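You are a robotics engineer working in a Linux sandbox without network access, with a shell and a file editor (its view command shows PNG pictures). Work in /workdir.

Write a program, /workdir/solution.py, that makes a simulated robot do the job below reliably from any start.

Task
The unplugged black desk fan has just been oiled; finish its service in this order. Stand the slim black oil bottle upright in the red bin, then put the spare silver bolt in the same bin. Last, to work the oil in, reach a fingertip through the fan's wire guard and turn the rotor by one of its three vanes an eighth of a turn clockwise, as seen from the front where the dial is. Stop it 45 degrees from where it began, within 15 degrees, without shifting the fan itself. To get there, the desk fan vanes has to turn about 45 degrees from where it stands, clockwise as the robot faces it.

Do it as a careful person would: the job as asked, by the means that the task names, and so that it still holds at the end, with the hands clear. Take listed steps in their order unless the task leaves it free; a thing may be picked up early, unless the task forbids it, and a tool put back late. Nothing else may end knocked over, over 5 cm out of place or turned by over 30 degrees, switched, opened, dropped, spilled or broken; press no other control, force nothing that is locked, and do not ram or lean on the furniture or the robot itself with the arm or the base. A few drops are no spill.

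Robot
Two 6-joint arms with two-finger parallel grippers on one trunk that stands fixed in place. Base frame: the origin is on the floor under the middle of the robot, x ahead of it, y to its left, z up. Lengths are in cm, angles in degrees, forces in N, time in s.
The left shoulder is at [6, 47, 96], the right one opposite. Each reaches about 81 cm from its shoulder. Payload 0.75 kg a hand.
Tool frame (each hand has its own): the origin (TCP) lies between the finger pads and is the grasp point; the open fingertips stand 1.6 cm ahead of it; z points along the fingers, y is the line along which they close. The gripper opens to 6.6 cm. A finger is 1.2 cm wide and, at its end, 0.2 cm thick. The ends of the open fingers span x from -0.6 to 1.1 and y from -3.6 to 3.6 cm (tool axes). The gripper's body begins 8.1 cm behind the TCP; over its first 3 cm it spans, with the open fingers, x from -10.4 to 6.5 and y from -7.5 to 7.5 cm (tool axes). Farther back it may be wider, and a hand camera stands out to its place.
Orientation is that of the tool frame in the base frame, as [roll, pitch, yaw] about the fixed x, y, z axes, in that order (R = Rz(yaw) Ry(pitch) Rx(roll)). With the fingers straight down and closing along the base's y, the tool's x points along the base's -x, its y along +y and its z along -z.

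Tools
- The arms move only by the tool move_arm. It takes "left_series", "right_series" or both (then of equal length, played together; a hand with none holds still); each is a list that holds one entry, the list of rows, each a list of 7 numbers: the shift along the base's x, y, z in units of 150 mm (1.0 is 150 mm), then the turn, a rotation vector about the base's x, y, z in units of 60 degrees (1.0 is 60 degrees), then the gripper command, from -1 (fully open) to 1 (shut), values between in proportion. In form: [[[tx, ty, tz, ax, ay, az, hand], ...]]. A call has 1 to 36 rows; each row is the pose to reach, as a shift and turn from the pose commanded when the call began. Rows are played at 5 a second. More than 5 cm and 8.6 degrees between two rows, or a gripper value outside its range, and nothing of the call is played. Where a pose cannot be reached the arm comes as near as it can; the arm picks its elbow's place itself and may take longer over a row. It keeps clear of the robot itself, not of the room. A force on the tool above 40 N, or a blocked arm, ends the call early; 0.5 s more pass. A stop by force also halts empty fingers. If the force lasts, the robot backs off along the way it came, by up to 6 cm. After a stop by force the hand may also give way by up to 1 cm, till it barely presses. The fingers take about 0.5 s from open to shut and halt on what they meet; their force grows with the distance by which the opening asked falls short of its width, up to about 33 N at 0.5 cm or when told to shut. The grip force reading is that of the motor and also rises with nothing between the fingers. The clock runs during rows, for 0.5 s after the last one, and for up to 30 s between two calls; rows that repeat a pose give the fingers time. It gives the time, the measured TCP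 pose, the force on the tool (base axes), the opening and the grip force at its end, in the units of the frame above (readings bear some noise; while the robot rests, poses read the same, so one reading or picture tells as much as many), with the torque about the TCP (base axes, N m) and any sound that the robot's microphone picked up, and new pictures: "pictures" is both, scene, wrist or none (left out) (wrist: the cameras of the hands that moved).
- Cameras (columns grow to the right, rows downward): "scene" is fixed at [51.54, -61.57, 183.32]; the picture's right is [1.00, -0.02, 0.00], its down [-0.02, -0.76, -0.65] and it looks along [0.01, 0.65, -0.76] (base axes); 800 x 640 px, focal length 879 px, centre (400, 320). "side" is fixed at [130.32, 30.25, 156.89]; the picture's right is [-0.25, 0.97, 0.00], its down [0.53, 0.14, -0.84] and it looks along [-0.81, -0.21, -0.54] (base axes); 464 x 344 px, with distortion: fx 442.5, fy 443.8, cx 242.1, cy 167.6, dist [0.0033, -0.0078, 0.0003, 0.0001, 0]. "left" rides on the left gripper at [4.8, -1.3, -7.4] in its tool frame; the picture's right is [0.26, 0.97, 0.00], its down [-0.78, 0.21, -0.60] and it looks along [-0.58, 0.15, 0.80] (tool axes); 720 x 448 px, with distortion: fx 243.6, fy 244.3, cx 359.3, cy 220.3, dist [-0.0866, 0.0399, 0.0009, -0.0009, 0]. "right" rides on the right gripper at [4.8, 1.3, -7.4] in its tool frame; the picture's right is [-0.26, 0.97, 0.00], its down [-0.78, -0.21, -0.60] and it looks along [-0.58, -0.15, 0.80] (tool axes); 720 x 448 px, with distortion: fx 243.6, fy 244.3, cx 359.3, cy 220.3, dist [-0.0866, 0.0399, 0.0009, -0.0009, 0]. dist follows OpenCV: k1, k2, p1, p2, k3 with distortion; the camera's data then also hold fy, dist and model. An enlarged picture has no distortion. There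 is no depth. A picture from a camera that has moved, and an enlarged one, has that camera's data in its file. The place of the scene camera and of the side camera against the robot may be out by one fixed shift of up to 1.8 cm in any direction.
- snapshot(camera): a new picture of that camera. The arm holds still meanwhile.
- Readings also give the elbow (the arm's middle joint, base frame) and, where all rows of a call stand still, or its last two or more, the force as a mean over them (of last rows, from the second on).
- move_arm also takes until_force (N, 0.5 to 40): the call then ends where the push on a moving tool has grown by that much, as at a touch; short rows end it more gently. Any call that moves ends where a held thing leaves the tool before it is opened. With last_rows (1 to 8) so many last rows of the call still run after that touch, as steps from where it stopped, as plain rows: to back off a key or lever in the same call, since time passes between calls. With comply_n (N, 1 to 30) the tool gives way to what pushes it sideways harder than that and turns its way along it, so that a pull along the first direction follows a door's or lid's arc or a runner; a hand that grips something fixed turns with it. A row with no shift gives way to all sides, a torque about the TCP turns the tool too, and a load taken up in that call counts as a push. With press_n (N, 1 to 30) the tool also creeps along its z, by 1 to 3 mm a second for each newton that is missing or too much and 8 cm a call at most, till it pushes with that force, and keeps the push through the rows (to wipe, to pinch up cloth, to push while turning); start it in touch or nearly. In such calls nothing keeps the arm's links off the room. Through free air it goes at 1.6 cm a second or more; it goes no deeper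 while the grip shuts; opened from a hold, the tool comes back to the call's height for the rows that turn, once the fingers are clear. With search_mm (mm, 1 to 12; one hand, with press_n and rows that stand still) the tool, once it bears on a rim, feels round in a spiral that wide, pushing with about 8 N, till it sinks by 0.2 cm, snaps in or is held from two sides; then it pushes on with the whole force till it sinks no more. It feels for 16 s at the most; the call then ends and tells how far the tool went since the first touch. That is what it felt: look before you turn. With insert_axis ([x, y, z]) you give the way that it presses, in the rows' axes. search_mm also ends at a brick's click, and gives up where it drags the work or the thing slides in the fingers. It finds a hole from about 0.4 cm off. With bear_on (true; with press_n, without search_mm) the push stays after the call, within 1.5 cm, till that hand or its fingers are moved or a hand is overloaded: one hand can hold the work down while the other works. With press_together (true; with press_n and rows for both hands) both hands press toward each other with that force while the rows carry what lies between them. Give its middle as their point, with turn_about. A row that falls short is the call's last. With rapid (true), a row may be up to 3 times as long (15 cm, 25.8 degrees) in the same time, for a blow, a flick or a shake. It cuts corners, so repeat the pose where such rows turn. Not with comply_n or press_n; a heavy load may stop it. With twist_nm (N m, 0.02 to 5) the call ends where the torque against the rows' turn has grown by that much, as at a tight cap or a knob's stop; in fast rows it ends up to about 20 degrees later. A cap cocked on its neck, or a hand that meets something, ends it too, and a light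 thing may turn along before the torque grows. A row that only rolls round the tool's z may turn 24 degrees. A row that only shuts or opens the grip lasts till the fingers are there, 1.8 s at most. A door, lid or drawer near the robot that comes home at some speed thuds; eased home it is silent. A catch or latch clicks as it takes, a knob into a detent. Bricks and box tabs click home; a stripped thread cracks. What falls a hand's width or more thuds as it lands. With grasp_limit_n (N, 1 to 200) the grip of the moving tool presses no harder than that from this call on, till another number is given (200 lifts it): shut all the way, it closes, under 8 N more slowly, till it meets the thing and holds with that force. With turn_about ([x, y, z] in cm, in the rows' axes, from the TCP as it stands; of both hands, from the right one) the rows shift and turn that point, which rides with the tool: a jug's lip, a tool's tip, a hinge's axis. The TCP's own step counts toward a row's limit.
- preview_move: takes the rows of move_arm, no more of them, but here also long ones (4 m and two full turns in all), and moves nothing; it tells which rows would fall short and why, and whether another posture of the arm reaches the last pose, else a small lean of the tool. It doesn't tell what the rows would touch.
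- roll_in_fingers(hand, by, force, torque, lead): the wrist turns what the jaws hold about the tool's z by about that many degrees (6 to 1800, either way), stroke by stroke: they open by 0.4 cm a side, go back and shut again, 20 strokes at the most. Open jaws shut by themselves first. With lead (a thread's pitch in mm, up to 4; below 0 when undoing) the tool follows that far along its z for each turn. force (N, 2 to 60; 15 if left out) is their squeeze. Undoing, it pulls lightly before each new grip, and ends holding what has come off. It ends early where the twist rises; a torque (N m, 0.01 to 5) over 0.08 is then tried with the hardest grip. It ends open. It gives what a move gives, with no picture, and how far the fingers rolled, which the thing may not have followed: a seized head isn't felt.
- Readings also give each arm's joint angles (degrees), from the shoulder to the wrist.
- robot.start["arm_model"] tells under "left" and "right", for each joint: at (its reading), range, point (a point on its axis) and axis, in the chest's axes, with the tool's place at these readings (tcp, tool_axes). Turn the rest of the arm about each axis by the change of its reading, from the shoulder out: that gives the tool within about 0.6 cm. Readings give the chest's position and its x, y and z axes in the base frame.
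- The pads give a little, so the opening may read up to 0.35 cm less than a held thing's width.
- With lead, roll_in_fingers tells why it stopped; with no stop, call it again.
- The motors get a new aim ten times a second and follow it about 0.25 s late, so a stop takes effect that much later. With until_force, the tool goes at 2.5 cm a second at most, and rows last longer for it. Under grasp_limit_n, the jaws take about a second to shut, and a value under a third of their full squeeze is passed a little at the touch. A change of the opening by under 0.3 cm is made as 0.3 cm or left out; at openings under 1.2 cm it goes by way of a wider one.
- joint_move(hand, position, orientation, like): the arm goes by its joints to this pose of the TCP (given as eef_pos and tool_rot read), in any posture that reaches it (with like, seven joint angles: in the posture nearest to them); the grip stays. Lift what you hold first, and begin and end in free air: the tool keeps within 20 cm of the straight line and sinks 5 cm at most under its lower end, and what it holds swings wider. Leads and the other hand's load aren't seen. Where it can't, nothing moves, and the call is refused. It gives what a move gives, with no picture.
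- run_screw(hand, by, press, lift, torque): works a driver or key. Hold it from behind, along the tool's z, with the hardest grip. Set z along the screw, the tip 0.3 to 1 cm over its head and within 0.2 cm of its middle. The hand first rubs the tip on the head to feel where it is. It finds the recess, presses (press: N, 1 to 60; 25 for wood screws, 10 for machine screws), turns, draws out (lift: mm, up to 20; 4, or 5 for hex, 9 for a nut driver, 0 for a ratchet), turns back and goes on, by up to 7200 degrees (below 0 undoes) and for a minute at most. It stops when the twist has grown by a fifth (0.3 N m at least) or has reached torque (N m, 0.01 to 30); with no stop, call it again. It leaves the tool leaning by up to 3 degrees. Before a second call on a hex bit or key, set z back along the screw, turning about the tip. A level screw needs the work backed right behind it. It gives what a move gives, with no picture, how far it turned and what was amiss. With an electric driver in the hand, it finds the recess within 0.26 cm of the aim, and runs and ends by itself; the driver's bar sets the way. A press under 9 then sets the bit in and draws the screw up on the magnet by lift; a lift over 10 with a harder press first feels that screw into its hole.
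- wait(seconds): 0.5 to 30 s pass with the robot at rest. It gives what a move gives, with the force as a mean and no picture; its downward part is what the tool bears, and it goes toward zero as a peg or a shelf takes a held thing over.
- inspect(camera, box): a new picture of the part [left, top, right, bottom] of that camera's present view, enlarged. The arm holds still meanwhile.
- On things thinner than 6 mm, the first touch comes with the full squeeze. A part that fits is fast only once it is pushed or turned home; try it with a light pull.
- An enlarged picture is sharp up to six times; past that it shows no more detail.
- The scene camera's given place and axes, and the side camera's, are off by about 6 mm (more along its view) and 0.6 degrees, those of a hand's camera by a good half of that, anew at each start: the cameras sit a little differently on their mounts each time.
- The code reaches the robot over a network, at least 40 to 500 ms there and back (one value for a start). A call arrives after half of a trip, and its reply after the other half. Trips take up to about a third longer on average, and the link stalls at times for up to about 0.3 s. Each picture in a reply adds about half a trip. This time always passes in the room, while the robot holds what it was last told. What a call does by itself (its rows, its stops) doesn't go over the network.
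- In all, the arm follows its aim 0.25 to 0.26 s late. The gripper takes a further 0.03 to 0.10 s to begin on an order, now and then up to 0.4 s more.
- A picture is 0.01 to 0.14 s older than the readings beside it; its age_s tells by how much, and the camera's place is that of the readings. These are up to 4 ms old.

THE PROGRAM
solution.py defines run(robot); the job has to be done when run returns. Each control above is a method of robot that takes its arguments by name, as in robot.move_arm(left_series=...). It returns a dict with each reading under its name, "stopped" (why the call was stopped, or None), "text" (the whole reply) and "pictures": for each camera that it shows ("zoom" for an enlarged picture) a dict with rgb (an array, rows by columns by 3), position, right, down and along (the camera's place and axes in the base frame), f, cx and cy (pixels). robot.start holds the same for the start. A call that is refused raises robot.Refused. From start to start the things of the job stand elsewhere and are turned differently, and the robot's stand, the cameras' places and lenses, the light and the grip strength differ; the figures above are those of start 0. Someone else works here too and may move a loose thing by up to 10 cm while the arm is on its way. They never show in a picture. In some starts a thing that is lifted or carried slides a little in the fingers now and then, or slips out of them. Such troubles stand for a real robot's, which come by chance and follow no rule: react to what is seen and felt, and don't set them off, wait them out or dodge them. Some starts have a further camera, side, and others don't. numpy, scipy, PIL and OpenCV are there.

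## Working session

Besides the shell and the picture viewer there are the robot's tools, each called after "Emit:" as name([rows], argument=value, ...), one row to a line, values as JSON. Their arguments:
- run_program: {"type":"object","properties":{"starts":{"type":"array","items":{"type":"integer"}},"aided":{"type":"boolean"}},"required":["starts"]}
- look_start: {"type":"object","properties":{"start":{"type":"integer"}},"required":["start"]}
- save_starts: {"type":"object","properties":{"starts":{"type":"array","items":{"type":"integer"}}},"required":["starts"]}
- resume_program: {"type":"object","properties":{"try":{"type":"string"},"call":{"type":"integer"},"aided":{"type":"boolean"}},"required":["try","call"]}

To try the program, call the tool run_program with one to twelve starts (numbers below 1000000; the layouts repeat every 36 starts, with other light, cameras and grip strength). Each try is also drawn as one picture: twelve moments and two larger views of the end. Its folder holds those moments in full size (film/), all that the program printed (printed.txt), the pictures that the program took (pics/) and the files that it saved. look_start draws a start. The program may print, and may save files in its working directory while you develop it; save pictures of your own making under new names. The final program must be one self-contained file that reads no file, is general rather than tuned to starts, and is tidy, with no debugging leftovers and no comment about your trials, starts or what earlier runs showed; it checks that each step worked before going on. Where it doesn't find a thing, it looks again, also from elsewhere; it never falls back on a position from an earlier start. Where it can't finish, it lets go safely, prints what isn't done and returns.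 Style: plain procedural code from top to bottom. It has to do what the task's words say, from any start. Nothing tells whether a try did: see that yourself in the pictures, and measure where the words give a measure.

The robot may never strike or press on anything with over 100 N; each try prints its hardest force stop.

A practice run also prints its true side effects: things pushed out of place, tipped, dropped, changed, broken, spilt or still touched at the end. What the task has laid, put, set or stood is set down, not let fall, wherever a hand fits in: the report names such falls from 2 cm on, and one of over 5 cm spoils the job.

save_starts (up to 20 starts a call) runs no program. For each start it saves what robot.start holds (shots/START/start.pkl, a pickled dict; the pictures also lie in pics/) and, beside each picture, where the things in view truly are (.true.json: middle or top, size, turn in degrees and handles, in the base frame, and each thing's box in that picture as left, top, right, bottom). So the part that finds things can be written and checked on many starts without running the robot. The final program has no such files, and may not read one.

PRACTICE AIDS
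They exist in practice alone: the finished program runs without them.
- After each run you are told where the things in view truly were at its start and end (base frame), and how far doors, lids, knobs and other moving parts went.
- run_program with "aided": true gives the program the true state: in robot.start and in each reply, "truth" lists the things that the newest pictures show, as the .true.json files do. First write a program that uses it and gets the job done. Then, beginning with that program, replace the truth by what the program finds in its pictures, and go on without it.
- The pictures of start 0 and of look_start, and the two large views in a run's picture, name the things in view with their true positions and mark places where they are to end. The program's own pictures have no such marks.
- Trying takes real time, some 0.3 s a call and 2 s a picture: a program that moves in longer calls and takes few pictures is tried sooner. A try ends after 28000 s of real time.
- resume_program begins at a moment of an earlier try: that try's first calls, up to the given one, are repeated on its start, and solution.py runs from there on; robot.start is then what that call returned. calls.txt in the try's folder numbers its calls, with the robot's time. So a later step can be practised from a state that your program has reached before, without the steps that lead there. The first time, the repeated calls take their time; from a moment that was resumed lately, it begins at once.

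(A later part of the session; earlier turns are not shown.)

Emit:
run_program(starts=[3617,3655,3692,3731,3768,3806,3843,3881,3918,3956,3993,4030], aided=false)

```text
start 3617: the program ran to its end; ended at 754 s after 294 calls; force stops 0; side effects: none; picture: runs/053_start3617/film.png
truly, at the start (base frame, cm): sealed contact oil bottle middle [57.3, -10.5, 91.5], turned 28.0 degrees; rework bin top [57.8, 10.1, 85.3], turned 96.0 degrees; bolt middle [52.1, -28.3, 85.9], turned 162.0 degrees; rework bin middle [57.8, 10.1, 88.0], turned 96.0 degrees; desk fan vanes middle [69.3, -20.0, 111.5], turned to -0.0 degrees (shut 0.0, open 180.0)
truly, at the end (base frame, cm): sealed contact oil bottle middle [63.0, 11.3, 91.8], turned 80.0 degrees; rework bin top [57.8, 10.1, 85.3], turned 96.0 degrees; bolt middle [58.1, 8.5, 86.2], turned 105.0 degrees; rework bin middle [57.8, 10.1, 88.0], turned 96.0 degrees; desk fan vanes middle [69.3, -20.0, 111.5], turned to 44.5 degrees (shut 0.0, open 180.0); desk fan speed dial middle [66.5, -20.0, 89.7], turned to 0.0 degrees (shut 0.0, open 120.0); desk fan middle [73.5, -20.0, 104.9], turned -90.0 degrees
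truly, parts that move: desk fan vanes turns from 0 (shut) to 180 (open) degrees: -0 at the start, -0 to 44.5 on the way, 44.5 at the end; desk fan speed dial turns from 0 (shut) to 120 (open) degrees: 0 at the start, 0 to 0 on the way, 0 at the end; insulation tester power switch turns from -7 (shut) to 7 (open) degrees: -7 at the start, -7 to -7 on the way, -7 at the end; programming jig power switch turns from -7 (shut) to 7 (open) degrees: -7 at the start, -7 to -7 on the way, -7 at the end; programming jig flash key slides from 0 (shut) to 3 (open) mm: -0 at the start, -0 to -0 on the way, -0 at the end; programming jig test key slides from 0 (shut) to 3 (open) mm: -0 at the start, -0 to -0 on the way, -0 at the end; insulation tester voltage dial turns from -70 (shut) to 70 (open) degrees: -70 at the start, -70 to -70 on the way, -70 at the end; programming jig clamp turns from 0 (shut) to 80 (open) degrees: -0 at the start, -0 to -0 on the way, -0 at the end
Done: bottle and bolt are in the bin, and the rotor has turned by 44 degrees.

start 3655: the program ran to its end; ended at 808 s after 327 calls; force stops 0; side effects: none; picture: runs/053_start3655/film.png
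truly, at the start (base frame, cm): sealed contact oil bottle middle [57.2, -12.1, 91.5], turned 173.0 degrees; rework bin top [55.1, 14.2, 85.3], turned 109.0 degrees; bolt middle [54.0, -27.0, 85.9], turned 117.0 degrees; rework bin middle [55.1, 14.2, 88.0], turned 109.0 degrees; desk fan vanes middle [69.3, -20.0, 111.5], turned to -0.0 degrees (shut 0.0, open 180.0)
truly, at the end (base frame, cm): sealed contact oil bottle middle [60.0, 15.2, 91.8], turned -117.0 degrees; rework bin top [55.1, 14.2, 85.3], turned 109.0 degrees; bolt middle [52.2, 14.3, 86.2], turned 116.0 degrees; rework bin middle [55.1, 14.2, 88.0], turned 109.0 degrees; desk fan vanes middle [69.4, -20.1, 111.5], turned to 38.2 degrees (shut 0.0, open 180.0); desk fan speed dial middle [66.5, -20.1, 89.7], turned to 0.0 degrees (shut 0.0, open 120.0); desk fan middle [73.6, -20.0, 104.9], turned -89.0 degrees
truly, parts that move: desk fan vanes turns from 0 (shut) to 180 (open) degrees: -0 at the start, -0 to 38.2 on the way, 38.2 at the end; desk fan speed dial turns from 0 (shut) to 120 (open) degrees: 0 at the start, 0 to 0 on the way, 0 at the end; programming jig power switch turns from -7 (shut) to 7 (open) degrees: -7 at the start, -7 to -7 on the way, -7 at the end; programming jig flash key slides from 0 (shut) to 3 (open) mm: -0 at the start, -0 to -0 on the way, -0 at the end; programming jig test key slides from 0 (shut) to 3 (open) mm: -0 at the start, -0 to -0 on the way, -0 at the end; insulation tester power switch turns from -7 (shut) to 7 (open) degrees: -7 at the start, -7 to -7 on the way, -7 at the end; programming jig clamp turns from 0 (shut) to 80 (open) degrees: -0 at the start, -0 to -0 on the way, -0 at the end; insulation tester hood turns from 0 (shut) to 80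 (open) degrees: -0 at the start, -0 to -0 on the way, -0 at the end
Done: bottle and bolt are in the bin, and the rotor has turned by 39 degrees.

start 3692: the program ran to its end; ended at 753 s after 248 calls; force stops 0; side effects: none; picture: runs/053_start3692/film.png
truly, at the start (base frame, cm): sealed contact oil bottle middle [53.4, -8.4, 91.5], turned 69.0 degrees; rework bin top [63.8, 6.1, 85.3], turned 142.0 degrees; bolt middle [59.5, -25.3, 85.9], turned 88.0 degrees; rework bin middle [63.8, 6.1, 88.0], turned 142.0 degrees; desk fan vanes middle [69.3, -20.0, 111.5], turned to -0.0 degrees (shut 0.0, open 180.0)
truly, at the end (base frame, cm): sealed contact oil bottle middle [60.7, 0.8, 91.8], turned 49.0 degrees; rework bin top [63.5, 5.7, 85.3], turned 142.0 degrees; bolt middle [66.4, 5.2, 88.1], turned 157.0 degrees; rework bin middle [63.5, 5.7, 88.0], turned 142.0 degrees; desk fan vanes middle [69.3, -20.0, 111.5], turned to 42.6 degrees (shut 0.0, open 180.0); desk fan speed dial middle [66.5, -20.0, 89.7], turned to 0.0 degrees (shut 0.0, open 120.0); desk fan middle [73.5, -20.0, 104.9], turned -90.0 degrees
truly, parts that move: desk fan vanes turns from 0 (shut) to 180 (open) degrees: -0 at the start, -0 to 42.6 on the way, 42.6 at the end; desk fan speed dial turns from 0 (shut) to 120 (open) degrees: 0 at the start, 0 to 0 on the way, 0 at the end; insulation tester power switch turns from -7 (shut) to 7 (open) degrees: -7 at the start, -7 to -7 on the way, -7 at the end; programming jig flash key slides from 0 (shut) to 3 (open) mm: -0 at the start, -0 to -0 on the way, -0 at the end; programming jig test key slides from 0 (shut) to 3 (open) mm: -0 at the start, -0 to -0 on the way, -0 at the end; programming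 jig power switch turns from -7 (shut) to 7 (open) degrees: -7 at the start, -7 to -7 on the way, -7 at the end; programming jig clamp turns from 0 (shut) to 80 (open) degrees: -0 at the start, -0 to -0 on the way, -0 at the end; insulation tester hood turns from 0 (shut) to 80 (open) degrees: -0 at the start, -0 to -0 on the way, -0 at the end
Done: bottle and bolt are in the bin, and the rotor has turned by 43 degrees.

start 3731: the program ran to its end; ended at 558 s after 237 calls; force stops 0; side effects: none; picture: runs/053_start3731/film.png
truly, at the start (base frame, cm): sealed contact oil bottle middle [55.3, -0.1, 91.5], turned 11.0 degrees; rework bin top [56.1, 16.4, 85.3], turned -34.0 degrees; bolt middle [55.8, -17.2, 85.9], turned -154.0 degrees; rework bin middle [56.1, 16.4, 88.0], turned -34.0 degrees; desk fan vanes middle [69.3, -15.0, 111.5], turned to -0.0 degrees (shut 0.0, open 180.0)
truly, at the end (base frame, cm): sealed contact oil bottle middle [61.8, 18.9, 91.8], turned 38.0 degrees; rework bin top [56.1, 16.4, 85.3], turned -34.0 degrees; bolt middle [55.4, 12.7, 86.2], turned 139.0 degrees; rework bin middle [56.1, 16.4, 88.0], turned -34.0 degrees; desk fan vanes middle [69.4, -15.0, 111.5], turned to 44.5 degrees (shut 0.0, open 180.0); desk fan speed dial middle [66.5, -15.1, 89.7], turned to 0.0 degrees (shut 0.0, open 120.0); desk fan middle [73.5, -15.0, 104.9], turned -90.0 degrees
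truly, parts that move: desk fan vanes turns from 0 (shut) to 180 (open) degrees: -0 at the start, -0 to 44.5 on the way, 44.5 at the end; desk fan speed dial turns from 0 (shut) to 120 (open) degrees: 0 at the start, 0 to 0 on the way, 0 at the end; insulation tester power switch turns from -7 (shut) to 7 (open) degrees: -7 at the start, -7 to -7 on the way, -7 at the end; programming jig power switch turns from -7 (shut) to 7 (open) degrees: -7 at the start, -7 to -7 on the way, -7 at the end; programming jig flash key slides from 0 (shut) to 3 (open) mm: -0 at the start, -0 to -0 on the way, -0 at the end; programming jig test key slides from 0 (shut) to 3 (open) mm: -0 at the start, -0 to -0 on the way, -0 at the end; programming jig clamp turns from 0 (shut) to 80 (open) degrees: -0 at the start, -0 to -0 on the way, -0 at the end; insulation tester hood turns from 0 (shut) to 80 (open) degrees: -0 at the start, -0 to -0 on the way, -0 at the end
Done: bottle and bolt are in the bin, and the rotor has turned by 44 degrees.

start 3768: the program ran to its end; ended at 469 s after 196 calls; force stops 0; side effects: none; picture: runs/053_start3768/film.png
truly, at the start (base frame, cm): sealed contact oil bottle middle [51.6, -14.8, 91.5], turned 116.0 degrees; bolt middle [50.0, -25.1, 85.8], turned 179.0 degrees; rework bin middle [55.7, 5.2, 88.0], turned 78.0 degrees; desk fan vanes middle [69.3, -20.0, 111.5], turned to -0.0 degrees (shut 0.0, open 180.0)
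truly, at the end (base frame, cm): sealed contact oil bottle middle [58.4, 1.6, 91.8], turned 103.0 degrees; rework bin top [55.7, 4.9, 85.3], turned 78.0 degrees; bolt middle [52.5, 5.7, 86.2], turned 45.0 degrees; rework bin middle [55.7, 4.9, 88.0], turned 78.0 degrees; desk fan vanes middle [69.4, -20.1, 111.5], turned to 42.1 degrees (shut 0.0, open 180.0); desk fan speed dial middle [66.6, -20.1, 89.7], turned to 0.0 degrees (shut 0.0, open 120.0); desk fan middle [73.6, -20.1, 104.9], turned -89.0 degrees
truly, parts that move: desk fan vanes turns from 0 (shut) to 180 (open) degrees: -0 at the start, -0 to 42.1 on the way, 42.1 at the end; desk fan speed dial turns from 0 (shut) to 120 (open) degrees: 0 at the start, 0 to 0 on the way, 0 at the end; insulation tester power switch turns from -7 (shut) to 7 (open) degrees: -7 at the start, -7 to -7 on the way, -7 at the end; programming jig flash key slides from 0 (shut) to 3 (open) mm: -0 at the start, -0 to -0 on the way, -0 at the end; programming jig test key slides from 0 (shut) to 3 (open) mm: -0 at the start, -0 to -0 on the way, -0 at the end; programming jig power switch turns from -7 (shut) to 7 (open) degrees: -7 at the start, -7 to -7 on the way, -7 at the end; programming jig clamp turns from 0 (shut) to 80 (open) degrees: -0 at the start, -0 to -0 on the way, -0 at the end; insulation tester hood turns from 0 (shut) to 80 (open) degrees: -0 at the start, -0 to -0 on the way, -0 at the end
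Done: bottle and bolt are in the bin, and the rotor has turned by 41 degrees.

start 3806: the program ran to its end; ended at 862 s after 324 calls; force stops 0; side effects: none; picture: runs/053_start3806/film.png
truly, at the start (base frame, cm): sealed contact oil bottle middle [55.0, -10.5, 91.5], turned 74.0 degrees; rework bin top [54.7, 4.9, 85.3], turned 143.0 degrees; bolt middle [57.0, -17.8, 85.9], turned 4.0 degrees; rework bin middle [54.7, 4.9, 88.0], turned 143.0 degrees; desk fan vanes middle [69.3, -25.0, 111.5], turned to -0.0 degrees (shut 0.0, open 180.0)
truly, at the end (base frame, cm): sealed contact oil bottle middle [52.6, -0.6, 91.8], turned 70.0 degrees; rework bin top [54.8, 4.4, 85.3], turned 147.0 degrees; bolt middle [53.5, 4.5, 86.2], turned -10.0 degrees; rework bin middle [54.8, 4.4, 88.0], turned 147.0 degrees; desk fan vanes middle [69.4, -25.0, 111.5], turned to 43.3 degrees (shut 0.0, open 180.0); desk fan speed dial middle [66.5, -25.0, 89.7], turned to 0.0 degrees (shut 0.0, open 120.0); desk fan middle [73.5, -25.0, 104.9], turned -90.0 degrees
truly, parts that move: desk fan vanes turns from 0 (shut) to 180 (open) degrees: -0 at the start, -0 to 43.3 on the way, 43.3 at the end; desk fan speed dial turns from 0 (shut) to 120 (open) degrees: 0 at the start, 0 to 0 on the way, 0 at the end; programming jig power switch turns from -7 (shut) to 7 (open) degrees: -7 at the start, -7 to -7 on the way, -7 at the end; programming jig flash key slides from 0 (shut) to 3 (open) mm: -0 at the start, -0 to -0 on the way, -0 at the end; programming jig test key slides from 0 (shut) to 3 (open) mm: -0 at the start, -0 to -0 on the way, -0 at the end; insulation tester power switch turns from -7 (shut) to 7 (open) degrees: -7 at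 the start, -7 to -7 on the way, -7 at the end; programming jig clamp turns from 0 (shut) to 80 (open) degrees: -0 at the start, -0 to -0 on the way, -0 at the end; insulation tester hood turns from 0 (shut) to 80 (open) degrees: -0 at the start, -0 to -0 on the way, -0 at the end
Done: bottle and bolt are in the bin, and the rotor has turned by 43 degrees.

start 3843: the program ran to its end; ended at 742 s after 293 calls; force stops 0; side effects: none; picture: runs/053_start3843/film.png
truly, at the start (base frame, cm): sealed contact oil bottle middle [53.8, -10.4, 91.5], turned 54.0 degrees; rework bin top [61.5, 17.9, 85.3], turned 8.0 degrees; bolt middle [52.6, -19.3, 85.9], turned -44.0 degrees; rework bin middle [61.5, 17.9, 88.0], turned 8.0 degrees; desk fan vanes middle [69.3, -20.0, 111.5], turned to -0.0 degrees (shut 0.0, open 180.0)
truly, at the end (base frame, cm): sealed contact oil bottle middle [62.6, 12.8, 91.8], turned 53.0 degrees; rework bin top [61.5, 17.9, 85.3], turned 8.0 degrees; bolt middle [63.3, 18.0, 85.9], turned 8.0 degrees; rework bin middle [61.5, 17.9, 88.0], turned 8.0 degrees; desk fan vanes middle [69.5, -20.1, 111.5], turned to 43.7 degrees (shut 0.0, open 180.0); desk fan speed dial middle [66.6, -20.2, 89.7], turned to 0.0 degrees (shut 0.0, open 120.0); desk fan middle [73.6, -20.1, 104.9], turned -89.0 degrees
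truly, parts that move: desk fan vanes turns from 0 (shut) to 180 (open) degrees: -0 at the start, -0 to 43.7 on the way, 43.7 at the end; desk fan speed dial turns from 0 (shut) to 120 (open) degrees: 0 at the start, 0 to 0 on the way, 0 at the end; programming jig power switch turns from -7 (shut) to 7 (open) degrees: -7 at the start, -7 to -7 on the way, -7 at the end; programming jig test key slides from 0 (shut) to 3 (open) mm: -0 at the start, -0 to -0 on the way, -0 at the end; programming jig flash key slides from 0 (shut) to 3 (open) mm: -0 at the start, -0 to -0 on the way, -0 at the end; insulation tester power switch turns from -7 (shut) to 7 (open) degrees: -7 at the start, -7 to -7 on the way, -7 at the end; programming jig clamp turns from 0 (shut) to 80 (open) degrees: -0 at the start, -0 to -0 on the way, -0 at the end; insulation tester hood turns from 0 (shut) to 80 (open) degrees: -0 at the start, -0 to -0 on the way, -0 at the end
Done: bottle and bolt are in the bin, and the rotor has turned by 43 degrees.

start 3881: the program ran to its end; ended at 535 s after 208 calls; force stops 0; side effects: bolt was let fall 3 cm into its place; picture: runs/053_start3881/film.png
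truly, at the start (base frame, cm): sealed contact oil bottle middle [53.2, -13.3, 91.5], turned 57.0 degrees; rework bin top [55.3, 3.4, 85.3], turned -6.0 degrees; bolt middle [50.7, -21.8, 85.9], turned -1.0 degrees; rework bin middle [55.3, 3.4, 88.0], turned -6.0 degrees; desk fan vanes middle [69.3, -25.0, 111.5], turned to -0.0 degrees (shut 0.0, open 180.0)
truly, at the end (base frame, cm): sealed contact oil bottle middle [55.9, -1.8, 91.8], turned 49.0 degrees; rework bin top [55.3, 3.5, 85.3], turned -6.0 degrees; bolt middle [54.1, 5.0, 86.1], turned -168.0 degrees; rework bin middle [55.3, 3.5, 88.0], turned -6.0 degrees; desk fan vanes middle [69.4, -25.1, 111.5], turned to 43.8 degrees (shut 0.0, open 180.0); desk fan speed dial middle [66.5, -25.1, 89.7], turned to 0.0 degrees (shut 0.0, open 120.0); desk fan middle [73.5, -25.0, 104.9], turned -89.0 degrees
truly, parts that move: desk fan vanes turns from 0 (shut) to 180 (open) degrees: -0 at the start, -0 to 43.8 on the way, 43.8 at the end; desk fan speed dial turns from 0 (shut) to 120 (open) degrees: 0 at the start, 0 to 0 on the way, 0 at the end; programming jig flash key slides from 0 (shut) to 3 (open) mm: -0 at the start, -0 to -0 on the way, -0 at the end; programming jig power switch turns from -7 (shut) to 7 (open) degrees: -7 at the start, -7 to -7 on the way, -7 at the end; programming jig test key slides from 0 (shut) to 3 (open) mm: -0 at the start, -0 to -0 on the way, -0 at the end; insulation tester power switch turns from -7 (shut) to 7 (open) degrees: -7 at the start, -7 to -7 on the way, -7 at the end; programming jig clamp turns from 0 (shut) to 80 (open) degrees: -0 at the start, -0 to -0 on the way, -0 at the end; insulation tester hood turns from 0 (shut) to 80 (open) degrees: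 -0 at the start, -0 to -0 on the way, -0 at the end
Done: bottle and bolt are in the bin, and the rotor has turned by 43 degrees.

start 3918: the program ran to its end; ended at 691 s after 252 calls; force stops 0; side effects: none; picture: runs/053_start3918/film.png
truly, at the start (base frame, cm): sealed contact oil bottle middle [50.7, -14.6, 91.5], turned -130.0 degrees; rework bin top [64.7, 19.2, 85.3], turned 43.0 degrees; bolt middle [51.9, -8.2, 85.9], turned 177.0 degrees; rework bin middle [64.7, 19.2, 88.0], turned 43.0 degrees; desk fan vanes middle [69.3, -15.0, 111.5], turned to -0.0 degrees (shut 0.0, open 180.0)
truly, at the end (base frame, cm): sealed contact oil bottle middle [68.6, 15.1, 91.8], turned -75.0 degrees; rework bin top [64.7, 19.2, 85.3], turned 43.0 degrees; bolt middle [67.2, 20.6, 86.2], turned 176.0 degrees; rework bin middle [64.7, 19.2, 88.0], turned 43.0 degrees; desk fan vanes middle [69.4, -15.1, 111.5], turned to 41.9 degrees (shut 0.0, open 180.0); desk fan speed dial middle [66.5, -15.1, 89.7], turned to 0.0 degrees (shut 0.0, open 120.0); desk fan middle [73.5, -15.0, 104.9], turned -89.0 degrees
truly, parts that move: desk fan vanes turns from 0 (shut) to 180 (open) degrees: -0 at the start, -0 to 41.9 on the way, 41.9 at the end; desk fan speed dial turns from 0 (shut) to 120 (open) degrees: 0 at the start, 0 to 0 on the way, 0 at the end; insulation tester power switch turns from -7 (shut) to 7 (open) degrees: -7 at the start, -7 to -7 on the way, -7 at the end; programming jig flash key slides from 0 (shut) to 3 (open) mm: -0 at the start, -0 to -0 on the way, -0 at the end; programming jig power switch turns from -7 (shut) to 7 (open) degrees: -7 at the start, -7 to -7 on the way, -7 at the end; programming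 jig test key slides from 0 (shut) to 3 (open) mm: -0 at the start, -0 to -0 on the way, -0 at the end; programming jig clamp turns from 0 (shut) to 80 (open) degrees: -0 at the start, -0 to -0 on the way, -0 at the end; insulation tester hood turns from 0 (shut) to 80 (open) degrees: -0 at the start, -0 to -0 on the way, -0 at the end
Done: bottle and bolt are in the bin, and the rotor has turned by 42 degrees.

start 3956: the program ran to its end; ended at 969 s after 294 calls; force stops 0; side effects: none; picture: runs/053_start3956/film.png
truly, at the start (base frame, cm): sealed contact oil bottle middle [57.9, -22.8, 91.5], turned -1.0 degrees; rework bin top [56.6, 3.8, 85.3], turned 115.0 degrees; bolt middle [51.5, -23.3, 85.9], turned 120.0 degrees; rework bin middle [56.6, 3.8, 88.0], turned 115.0 degrees; desk fan vanes middle [69.3, -25.0, 111.5], turned to -0.0 degrees (shut 0.0, open 180.0)
truly, at the end (base frame, cm): sealed contact oil bottle middle [52.2, -1.8, 91.8], turned 85.0 degrees; rework bin top [56.1, 3.6, 85.3], turned 115.0 degrees; bolt middle [49.6, 4.0, 88.1], turned -87.0 degrees; rework bin middle [56.1, 3.6, 88.0], turned 115.0 degrees; desk fan vanes middle [69.5, -25.2, 111.5], turned to 41.5 degrees (shut 0.0, open 180.0); desk fan speed dial middle [66.7, -25.3, 89.7], turned to 0.0 degrees (shut 0.0, open 120.0); desk fan middle [73.7, -25.1, 104.9], turned -88.0 degrees
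truly, parts that move: desk fan vanes turns from 0 (shut) to 180 (open) degrees: -0 at the start, -0 to 41.5 on the way, 41.5 at the end; desk fan speed dial turns from 0 (shut) to 120 (open) degrees: 0 at the start, 0 to 0 on the way, 0 at the end; programming jig power switch turns from -7 (shut) to 7 (open) degrees: -7 at the start, -7 to -7 on the way, -7 at the end; programming jig flash key slides from 0 (shut) to 3 (open) mm: -0 at the start, -0 to -0 on the way, -0 at the end; programming jig test key slides from 0 (shut) to 3 (open) mm: -0 at the start, -0 to -0 on the way, -0 at the end; programming jig clamp turns from 0 (shut) to 80 (open) degrees: -0 at the start, -0 to -0 on the way, -0 at the end; insulation tester power switch turns from -7 (shut) to 7 (open) degrees: -7 at the start, -7 to -7 on the way, -7 at the end; insulation tester hood turns from 0 (shut) to 80 (open) degrees: -0 at the start, -0 to -0 on the way, -0 at the end
Done: bottle and bolt are in the bin, and the rotor has turned by 41 degrees.

start 3993: the program ran to its end; ended at 727 s after 302 calls; force stops 0; side effects: none; picture: runs/053_start3993/film.png
truly, at the start (base frame, cm): sealed contact oil bottle middle [56.5, -4.0, 91.5], turned 153.0 degrees; rework bin top [60.2, 14.4, 85.3], turned 168.0 degrees; bolt middle [52.4, -19.7, 85.9], turned 63.0 degrees; rework bin middle [60.2, 14.4, 88.0], turned 168.0 degrees; desk fan vanes middle [69.3, -15.0, 111.5], turned to -0.0 degrees (shut 0.0, open 180.0)
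truly, at the end (base frame, cm): sealed contact oil bottle middle [64.5, 19.1, 91.8], turned 175.0 degrees; rework bin top [60.2, 14.4, 85.3], turned 168.0 degrees; bolt middle [60.9, 9.5, 86.2], turned 165.0 degrees; rework bin middle [60.2, 14.4, 88.0], turned 168.0 degrees; desk fan vanes middle [69.4, -15.0, 111.5], turned to 43.7 degrees (shut 0.0, open 180.0); desk fan speed dial middle [66.5, -15.1, 89.7], turned to 0.0 degrees (shut 0.0, open 120.0); desk fan middle [73.5, -15.0, 104.9], turned -90.0 degrees
truly, parts that move: desk fan vanes turns from 0 (shut) to 180 (open) degrees: -0 at the start, -0 to 43.7 on the way, 43.7 at the end; desk fan speed dial turns from 0 (shut) to 120 (open) degrees: 0 at the start, 0 to 0 on the way, 0 at the end; insulation tester power switch turns from -7 (shut) to 7 (open) degrees: -7 at the start, -7 to -7 on the way, -7 at the end; programming jig power switch turns from -7 (shut) to 7 (open) degrees: -7 at the start, -7 to -7 on the way, -7 at the end; programming jig flash key slides from 0 (shut) to 3 (open) mm: -0 at the start, -0 to -0 on the way, -0 at the end; programming jig test key slides from 0 (shut) to 3 (open) mm: -0 at the start, -0 to -0 on the way, -0 at the end; programming jig clamp turns from 0 (shut) to 80 (open) degrees: -0 at the start, -0 to -0 on the way, -0 at the end; insulation tester voltage dial turns from -70 (shut) to 70 (open) degrees: -70 at the start, -70 to -70 on the way, -70 at the end
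Done: bottle and bolt are in the bin, and the rotor has turned by 43 degrees.

start 4030: the program ran to its end; ended at 773 s after 312 calls; force stops 0; side effects: none; picture: runs/053_start4030/film.png
truly, at the start (base frame, cm): sealed contact oil bottle middle [66.9, -6.7, 91.5], turned -52.0 degrees; rework bin top [63.3, 12.8, 85.3], turned -94.0 degrees; bolt middle [52.0, -22.3, 85.9], turned -10.0 degrees; rework bin middle [63.3, 12.8, 88.0], turned -94.0 degrees; desk fan vanes middle [69.3, -25.0, 111.5], turned to -0.0 degrees (shut 0.0, open 180.0)
truly, at the end (base frame, cm): sealed contact oil bottle middle [67.5, 11.7, 91.8], turned -39.0 degrees; rework bin top [63.3, 13.0, 85.3], turned -95.0 degrees; bolt middle [61.2, 11.6, 86.1], turned 1.0 degrees; rework bin middle [63.3, 13.0, 88.0], turned -95.0 degrees; desk fan vanes middle [69.4, -25.0, 111.5], turned to 42.1 degrees (shut 0.0, open 180.0); desk fan speed dial middle [66.5, -25.0, 89.7], turned to 0.0 degrees (shut 0.0, open 120.0); desk fan middle [73.5, -25.0, 104.9], turned -90.0 degrees
truly, parts that move: desk fan vanes turns from 0 (shut) to 180 (open) degrees: -0 at the start, -0 to 42.1 on the way, 42.1 at the end; desk fan speed dial turns from 0 (shut) to 120 (open) degrees: 0 at the start, 0 to 0 on the way, 0 at the end; programming jig power switch turns from -7 (shut) to 7 (open) degrees: -7 at the start, -7 to -7 on the way, -7 at the end; programming jig flash key slides from 0 (shut) to 3 (open) mm: -0 at the start, -0 to -0 on the way, -0 at the end; programming jig test key slides from 0 (shut) to 3 (open) mm: -0 at the start, -0 to -0 on the way, -0 at the end; programming jig clamp turns from 0 (shut) to 80 (open) degrees: -0 at the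 start, -0 to -0 on the way, -0 at the end; insulation tester power switch turns from -7 (shut) to 7 (open) degrees: -7 at the start, -7 to -7 on the way, -7 at the end; insulation tester hood turns from 0 (shut) to 80 (open) degrees: -0 at the start, -0 to -0 on the way, -0 at the end
Done: bottle and bolt are in the bin, and the rotor has turned by 41 degrees.
```

```bash
cd /workdir; ls runs/053_start3956 runs/053_start3956/film | head -40; python3 - <<'EOF'
import numpy as np
D={3617:((63.0,11.3),(58.1,8.5),(57.8,10.1),96),3655:((60,15.2),(52.2,14.3),(55.1,14.2),109),3692:((60.7,.8),(66.4,5.2),(63.5,5.7),142),3731:((61.8,18.9),(55.4,12.7),(56.1,16.4),-34),3768:((58.4,1.6),(52.5,5.7),(55.7,4.9),78),3806:((52.6,-.6),(53.5,4.5),(54.8,4.4),147),3843:((62.6,12.8),(63.3,18),(61.5,17.9),8),3881:((55.9,-1.8),(54.1,5),(55.3,3.5),-6),3918:((68.6,15.1),(67.2,20.6),(64.7,19.2),43),3956:((52.2,-1.8),(49.6,4),(56.1,3.6),115),3993:((64.5,19.1),(60.9,9.5),(60.2,14.4),168),4030:((67.5,11.7),(61.2,11.6),(63.3,13),-95)}
for s,(b,t,c,a) in D.items():
    a=np.radians(a); R=np.array([[np.cos(a),-np.sin(a)],[np.sin(a),np.cos(a)]])
    print(s,'bottle',np.round((np.array(b)-c)@R,1),'bolt',np.round((np.array(t)-c)@R,1),' (half sizes 5.7, 7.95)')
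EOF
```

```text
runs/053_start3956:
calls.txt
film
film.png
pics
printed.txt
solution.py

runs/053_start3956/film:
00_0s.png
01_49s.png
02_83s.png
03_152s.png
04_217s.png
05_274s.png
06_351s.png
07_432s.png
08_545s.png
09_660s.png
10_786s.png
11_969s.png
3617 bottle [ 0.6 -5.3] bolt [-1.6 -0.1]  (half sizes 5.7, 7.95)
3655 bottle [-0.6 -5. ] bolt [1.  2.7]  (half sizes 5.7, 7.95)
3692 bottle [-0.8  5.6] bolt [-2.6 -1.4]  (half sizes 5.7, 7.95)
3731 bottle [3.3 5.3] bolt [ 1.5 -3.5]  (half sizes 5.7, 7.95)
3768 bottle [-2.7 -3.3] bolt [0.1 3.3]  (half sizes 5.7, 7.95)
3806 bottle [-0.9  5.4] bolt [1.1 0.6]  (half sizes 5.7, 7.95)
3843 bottle [ 0.4 -5.2] bolt [ 1.8 -0.2]  (half sizes 5.7, 7.95)
3881 bottle [ 1.2 -5.2] bolt [-1.4  1.4]  (half sizes 5.7, 7.95)
3918 bottle [ 0.1 -5.7] bolt [ 2.8 -0.7]  (half sizes 5.7, 7.95)
3956 bottle [-3.2  5.8] bolt [3.1 5.7]  (half sizes 5.7, 7.95)
3993 bottle [-3.2 -5.5] bolt [-1.7  4.6]  (half sizes 5.7, 7.95)
4030 bottle [0.9 4.3] bolt [ 1.6 -2. ]  (half sizes 5.7, 7.95)
```

View /workdir/runs/053_start3956/film.png

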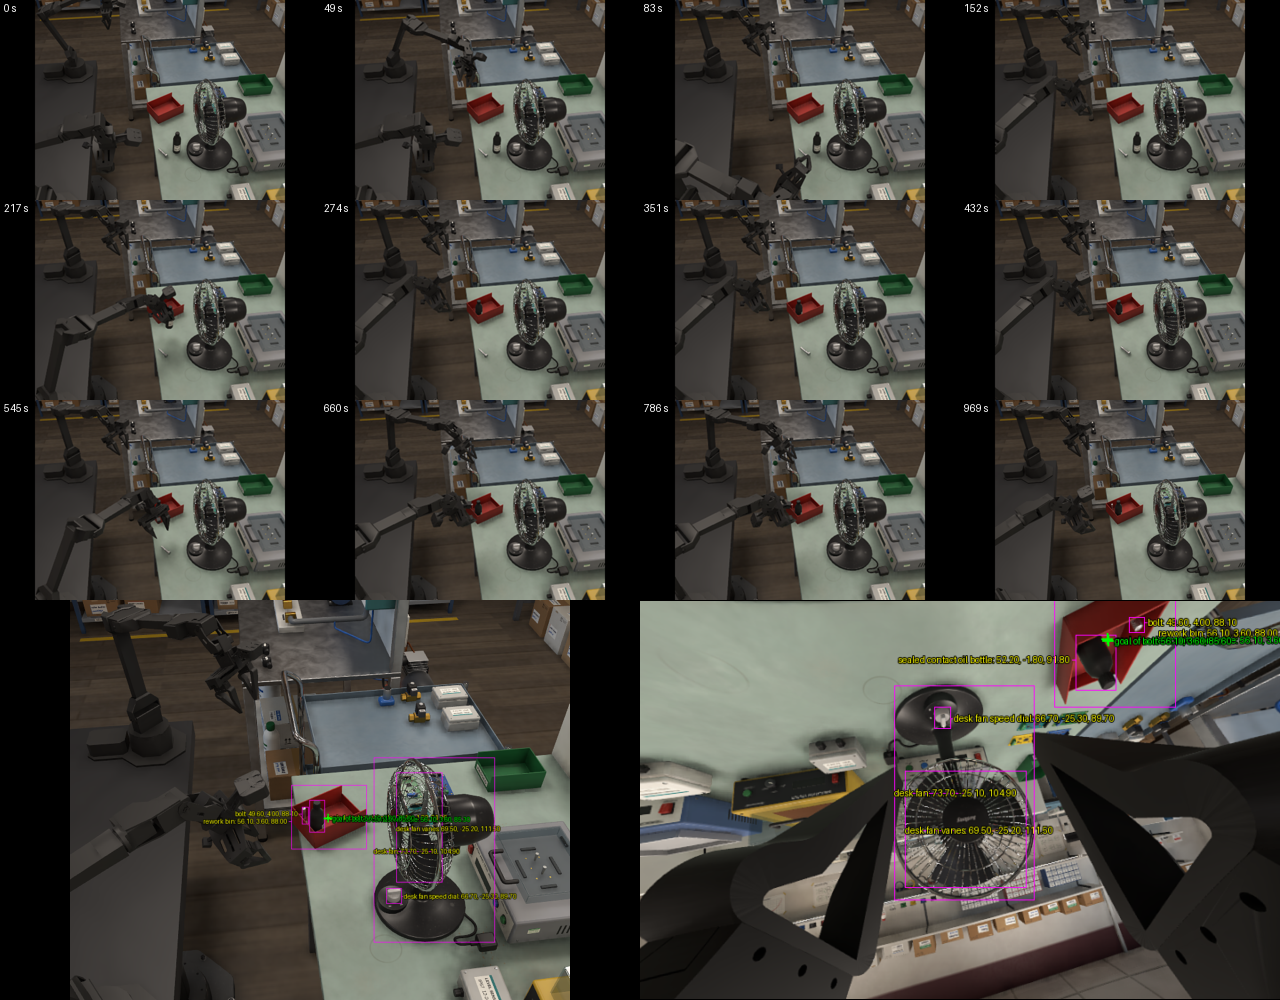

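View /workdir/runs/053_start3692/film.png

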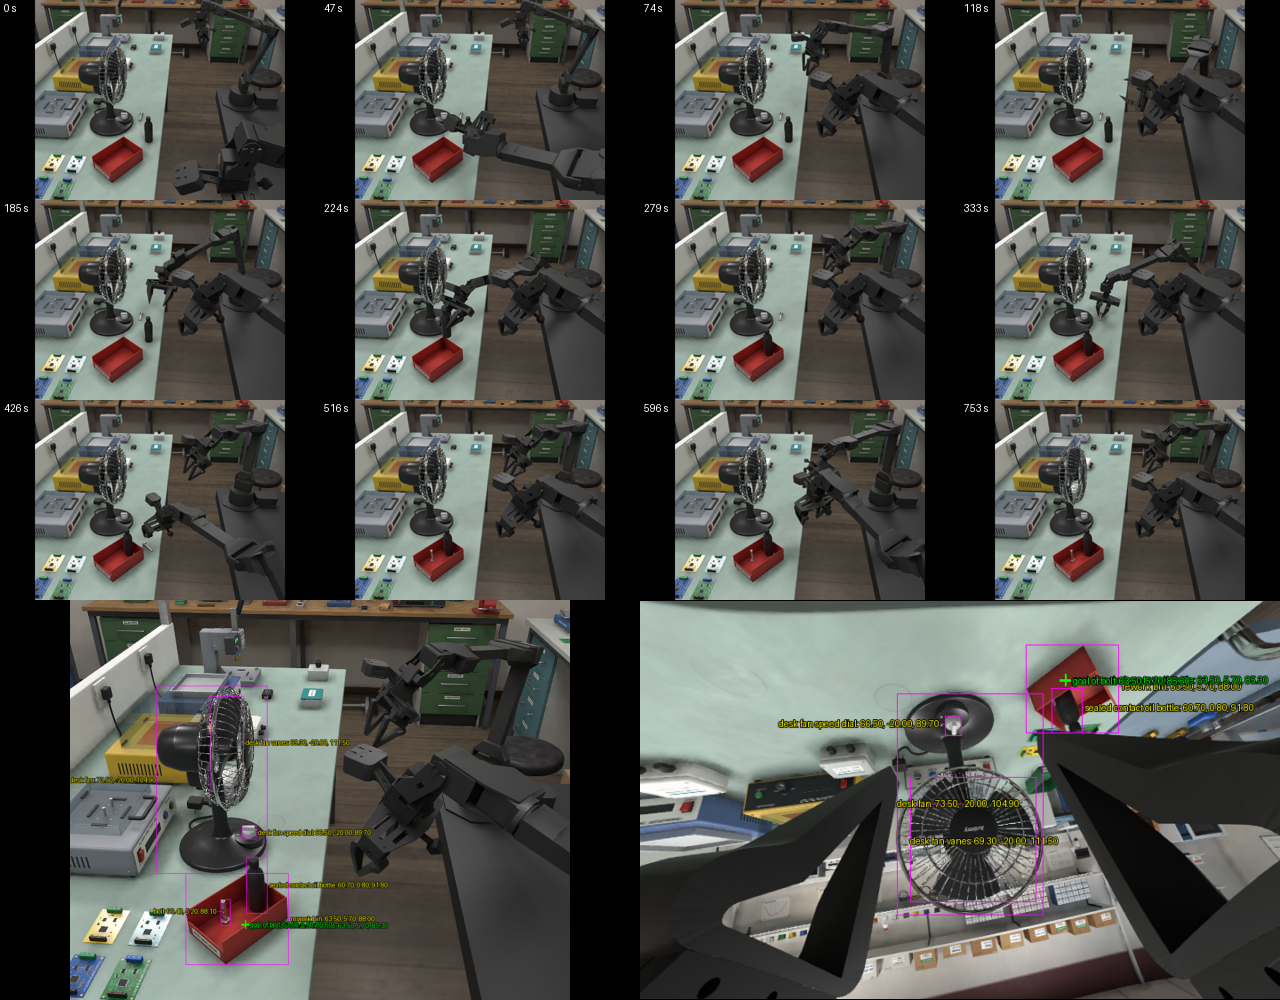

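```bash
cd /workdir; cat src/d_fan.py src/j_rotor.py
```

```text
# ---------------------------------------------------------------- the fan
# Its frame lies in the middle of the guard's rim, with x along the shaft, away from the dial.
# Angles round the shaft count anticlockwise from the right, as seen from the front.

WIRE_PITCH = 7.5
VANE = 34  # The angle from a vane's middle to its edges.


def outward(a):
    return np.stack([0 * np.asarray(a), -cosd(a), sind(a)], -1)


def guard_edges():
    """Badge, middle ring, rim and wires: points, tangents, facing, weights and half widths."""
    parts = []
    a = np.arange(0, 360, 2.5)
    for x, r, half, facing, weight in ((-4.38, 3.9, 0, (-1, 0), 1), (-3.76, 8.34, 0, (-1, 0.15), 2),
                                       (0, 13.06, 0.3, (-0.6, 1), 2)):
        parts.append((x * X + r * outward(a), outward(a + 90), unit(facing[0] * X + facing[1] * outward(a)),
                      np.full(len(a), weight), half * (-1) ** np.arange(len(a))))
    wire = [(-4.18, 4.1), (-3.67, 8.39), (-3.49, 9.77), (-3.14, 10.76), (-2.32, 11.72), (-1.46, 12.27), (-0.49, 12.6)]
    a = np.arange(0, 360, WIRE_PITCH)
    for first, second, count in zip(wire, wire[1:], (4, 1, 1, 1, 1, 1)):
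        for (x, r), (dx, dr) in zip(*segment(first, second, count)):
            parts.append((x * X + r * outward(a), dx * X + dr * outward(a), dx * outward(a) - dr * X,
                          np.full(len(a), 1.4 if count == 1 else 1), 0 * a))
    return joined(parts)


def fit_guard(view, fan, pivot, spread, blurs, starts):
    """The fan's pose in a picture, from a guess that is right to 'spread' (degrees about the pivot, cm)."""
    points, tangents, facing, weights, half = guard_edges()
    points, tangents = points @ fan[1].T + fan[0], tangents @ fan[1].T
    to_eye = unit(view["position"] - points)
    weights = weights * np.clip(((facing @ fan[1].T * to_eye).sum(1) + 0.05) / 0.3, 0, 1)
    points = points + half[:, None] * unit(np.cross(tangents, to_eye))
    middle = np.array(view["rgb"].shape[1::-1]) / 2
    in_frame = (np.abs(project(view, points) - middle) < middle + 20).all(1)
    seen = (weights > 0) & in_frame & (to_eye @ view["along"] < -0.3)
    if seen.sum() < 30:
        return fan, 0
    points, tangents, weights = points[seen] - pivot, tangents[seen], weights[seen]

    def model(x):
        return points @ turn(x[:3]).T + pivot + x[3:], tangents @ turn(x[:3]).T, weights

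    x, score = fit_edges(view, model, np.repeat(spread, 3), blurs, starts, view.get("free", 1))
    return (turn(x[:3]) @ (fan[0] - pivot) + pivot + x[3:], turn(x[:3]) @ fan[1]), score


def find_guard(view, fan, pivot):
    """The same from a rough guess."""
    fan, _ = fit_guard(view, fan, pivot, (4, 2), (14, 9, 5, 3), 700)
    return fit_guard(view, fan, fan[0], (3, 0.7), (4, 2.5, 1.5, 1), 300)


def vane_angle(view, fan):
    """Where a vane's middle stands, from -60 to 60 degrees, and how much darker the vanes are than their gaps."""
    trials = np.arange(-60, 60.0)
    side, past, r = np.mgrid[-1:2:2, -7.5:8:1, 6.5:10.6:0.5].reshape(3, -1)
    angles = trials[:, None, None] + np.c_[[0, 120, 240]] + side * (VANE + past)
    points = 1.9 * side[:, None] * X + r[:, None] * outward(angles)
    dark = -np.log(cv2.medianBlur(view["rgb"].mean(2).astype(np.float32), 5) + 15)
    dark[view["free"] == 0] = np.nan
    values = np.ma.masked_invalid(sample(dark, project(view, placed(points, *fan))))
    contrast = (values[..., past < 0].mean(2) - values[..., past > 0].mean(2)).mean(1).filled(0)
    return trials[np.argmax(contrast)], contrast.max()


# ---------------------------------------------------------------- the rotor
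# One finger of the open hand goes in flat through the guard's shoulder, between its front and its rim.

TIP = np.array([0.37, 3.37, 1.61])
FINGER = np.array([0, -sind(14.7), cosd(14.7)])
ACROSS = np.cross(FINGER, X)
DEEP, SHALLOW = 2.55, 2.15  # The fingertip eases out as it sweeps, so that it does not bear on the vane's slope.
WANTED = 45
# Angles from a vane's middle at which the finger goes in and at which it pushes: clockwise on the vane's slope,
# and anticlockwise against its edge.
ONWARD, BACK = (12, -8.5), (-42, -36)


def upright(fan):
    """The fan's pose without the roll about its shaft, which the like wires leave open."""
    return fan[0], fan[1] @ about(X, -angle(fan[1][2, 1], fan[1][2, 2]))


def reaching(fan, a, depth):
    """The tool pose that has the fingertip 'depth' inside the guard at angle a, in the middle of the slightly
    twelve-sided gap. The wrist trails: clear of the table low down, and within reach high up."""
    p, frame = upright(fan)
    gap = -2.77 * X + (11.76 + 0.12 * cosd(12 * a)) * outward(a)
    x, z = -outward(a + 90), unit(X - outward(a))
    R = np.column_stack([x, np.cross(z, x), z]) @ about(ACROSS, np.interp(a, (-50, 0, 12, 36), (15, 0, 0, -25)))
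    return p + frame @ (gap + R @ (depth * FINGER - TIP)), frame @ R


def face_fan(robot, arms, shifts, world):
    """Look at the fan from the front. Returns its pose and the angle of a vane."""
    for offset, facing in (((-31, -4, 1.5), 15), ((-34, -9, -3), 25), ((-28, 3, 5), 0)):
        if "foot" in world:
            guess = world["foot"][0] + FOOT_TO_RIM
            stand_off(robot, arms["right"], world, (*(guess + offset), facing, 34, 0))
            view = look(robot, arms["right"])
            fan, score = find_guard(view, (guess, np.eye(3)), guess)
            vane, contrast = vane_angle(view, upright(fan))
            if score > 0.25 and contrast > 0.25:
                return fan, vane
        survey(robot, arms, shifts, world)
    raise Trouble("the fan's guard and vanes cannot be made out")


def track_guard(robot, arm, fan, depth):
    """The fan's pose in a new picture of the hand, searched the wider the farther the finger still is from it."""
    view, tip = look(robot, arm), arm["pose"][0] + arm["pose"][1] @ TIP
    if depth < -2:
        return fit_guard(view, fan, tip, (2, 0.7), (6, 3, 2, 1.3), 300)
    return fit_guard(view, fan, tip, (0.8, 0.25), (3, 2, 1.3), 30)


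def shortfall(arm, goal):
    """How far the fingertip is from where a tool pose would have it, in that pose's axes."""
    return (goal[0] - arm["pose"][0] - arm["pose"][1] @ TIP) @ goal[1] + TIP


def stroke(robot, arm, world, fan, first, last):
    """Put the fingertip through the guard at one angle, sweep it to another, and draw it out backwards.
    It is steered clear of the gap's walls, and never forced much deeper than it has got."""
    sense = np.sign(last - first)
    way = [(first, depth) for depth in (-3, -1.3, 0, 1)] + [(first + 2 * sense, 1.8)]
    way += list(np.linspace((first + 4 * sense, DEEP), (last, SHALLOW), int(abs(last - first) / 6) + 2))
    a, depth, steer = first, -7, 0
    ran = (travel(robot, arm, world, inverse(arm, *reaching(fan, a, -14)))
           and move(robot, arm, reaching(fan, a, depth), step=1, grasp_limit_n=FIRM))
    for next_a, next_depth in way:
        found, score = track_guard(robot, arm, fan, depth) if ran else (fan, 0)
        if score < 0.2:
            break
        if depth > 2:
            next_depth = min(next_depth, depth + 0.3 - shortfall(arm, reaching(found, a, depth)) @ FINGER)
        fan, a, depth = found, next_a, next_depth
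        p, R = goal = reaching(fan, a, depth)
        ran = move(robot, arm, (p + steer * R @ ACROSS, R), step=1 if depth < 1.5 else 0.5, learn=0.7 * (depth < 0.5))
        ran = ran and (depth < -2 or shortfall(arm, goal) @ FINGER < 0.7)
        if depth > 0.5:
            steer = np.clip(steer + 0.6 * shortfall(arm, goal) @ ACROSS, -0.4, 0.4)
    for out, back in ((1.6, 4), (0.8, 5), (-1, 5), (-4, 8), (-12, 12)):
        if out < depth:
            found, score = track_guard(robot, arm, fan, depth) if depth > 0 else (fan, 0)
            fan, a, depth = found if score > 0.2 else fan, a - sense * min(back, abs(a - first)), out
            move(robot, arm, reaching(fan, a, depth), step=0.5 if depth > -2 else 1.5, learn=0)


def turn_rotor(robot, arms, shifts, world):
    """Turn the rotor clockwise, with further strokes if the view from the front shows that it fell short or ran on."""
    before, start = face_fan(robot, arms, shifts, world)
    arm, fan, turned = arms["right"], before, 0
    for _ in range(5):
        enter, push = ONWARD if turned < WANTED else BACK
        strokes = [(vane - turned + enter, vane - WANTED + push) for vane in start + np.array([-120, 0, 120])]
        costs = [max(strain(arm, without(world, "foot"), inverse(arm, *reaching(fan, a, depth)), OPEN)
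                     for a, depth in ((first, -14), (first, DEEP), (last, SHALLOW))) for first, last in strokes]
        if min(costs) > BLOCKED:
            break
        stroke(robot, arm, world, fan, *strokes[np.argmin(costs)])
        fan, now = face_fan(robot, arms, shifts, world)
        turned = wrap(start - now - WANTED, 120) + WANTED
        if abs(turned - WANTED) < 10:
            break
    if abs(turned - WANTED) > 13:
        raise Trouble("the rotor has turned by %.0f degrees" % turned)
    if norm(fan[0] - before[0]) > 1.5:
        raise Trouble("the fan has shifted")
    return turned
```

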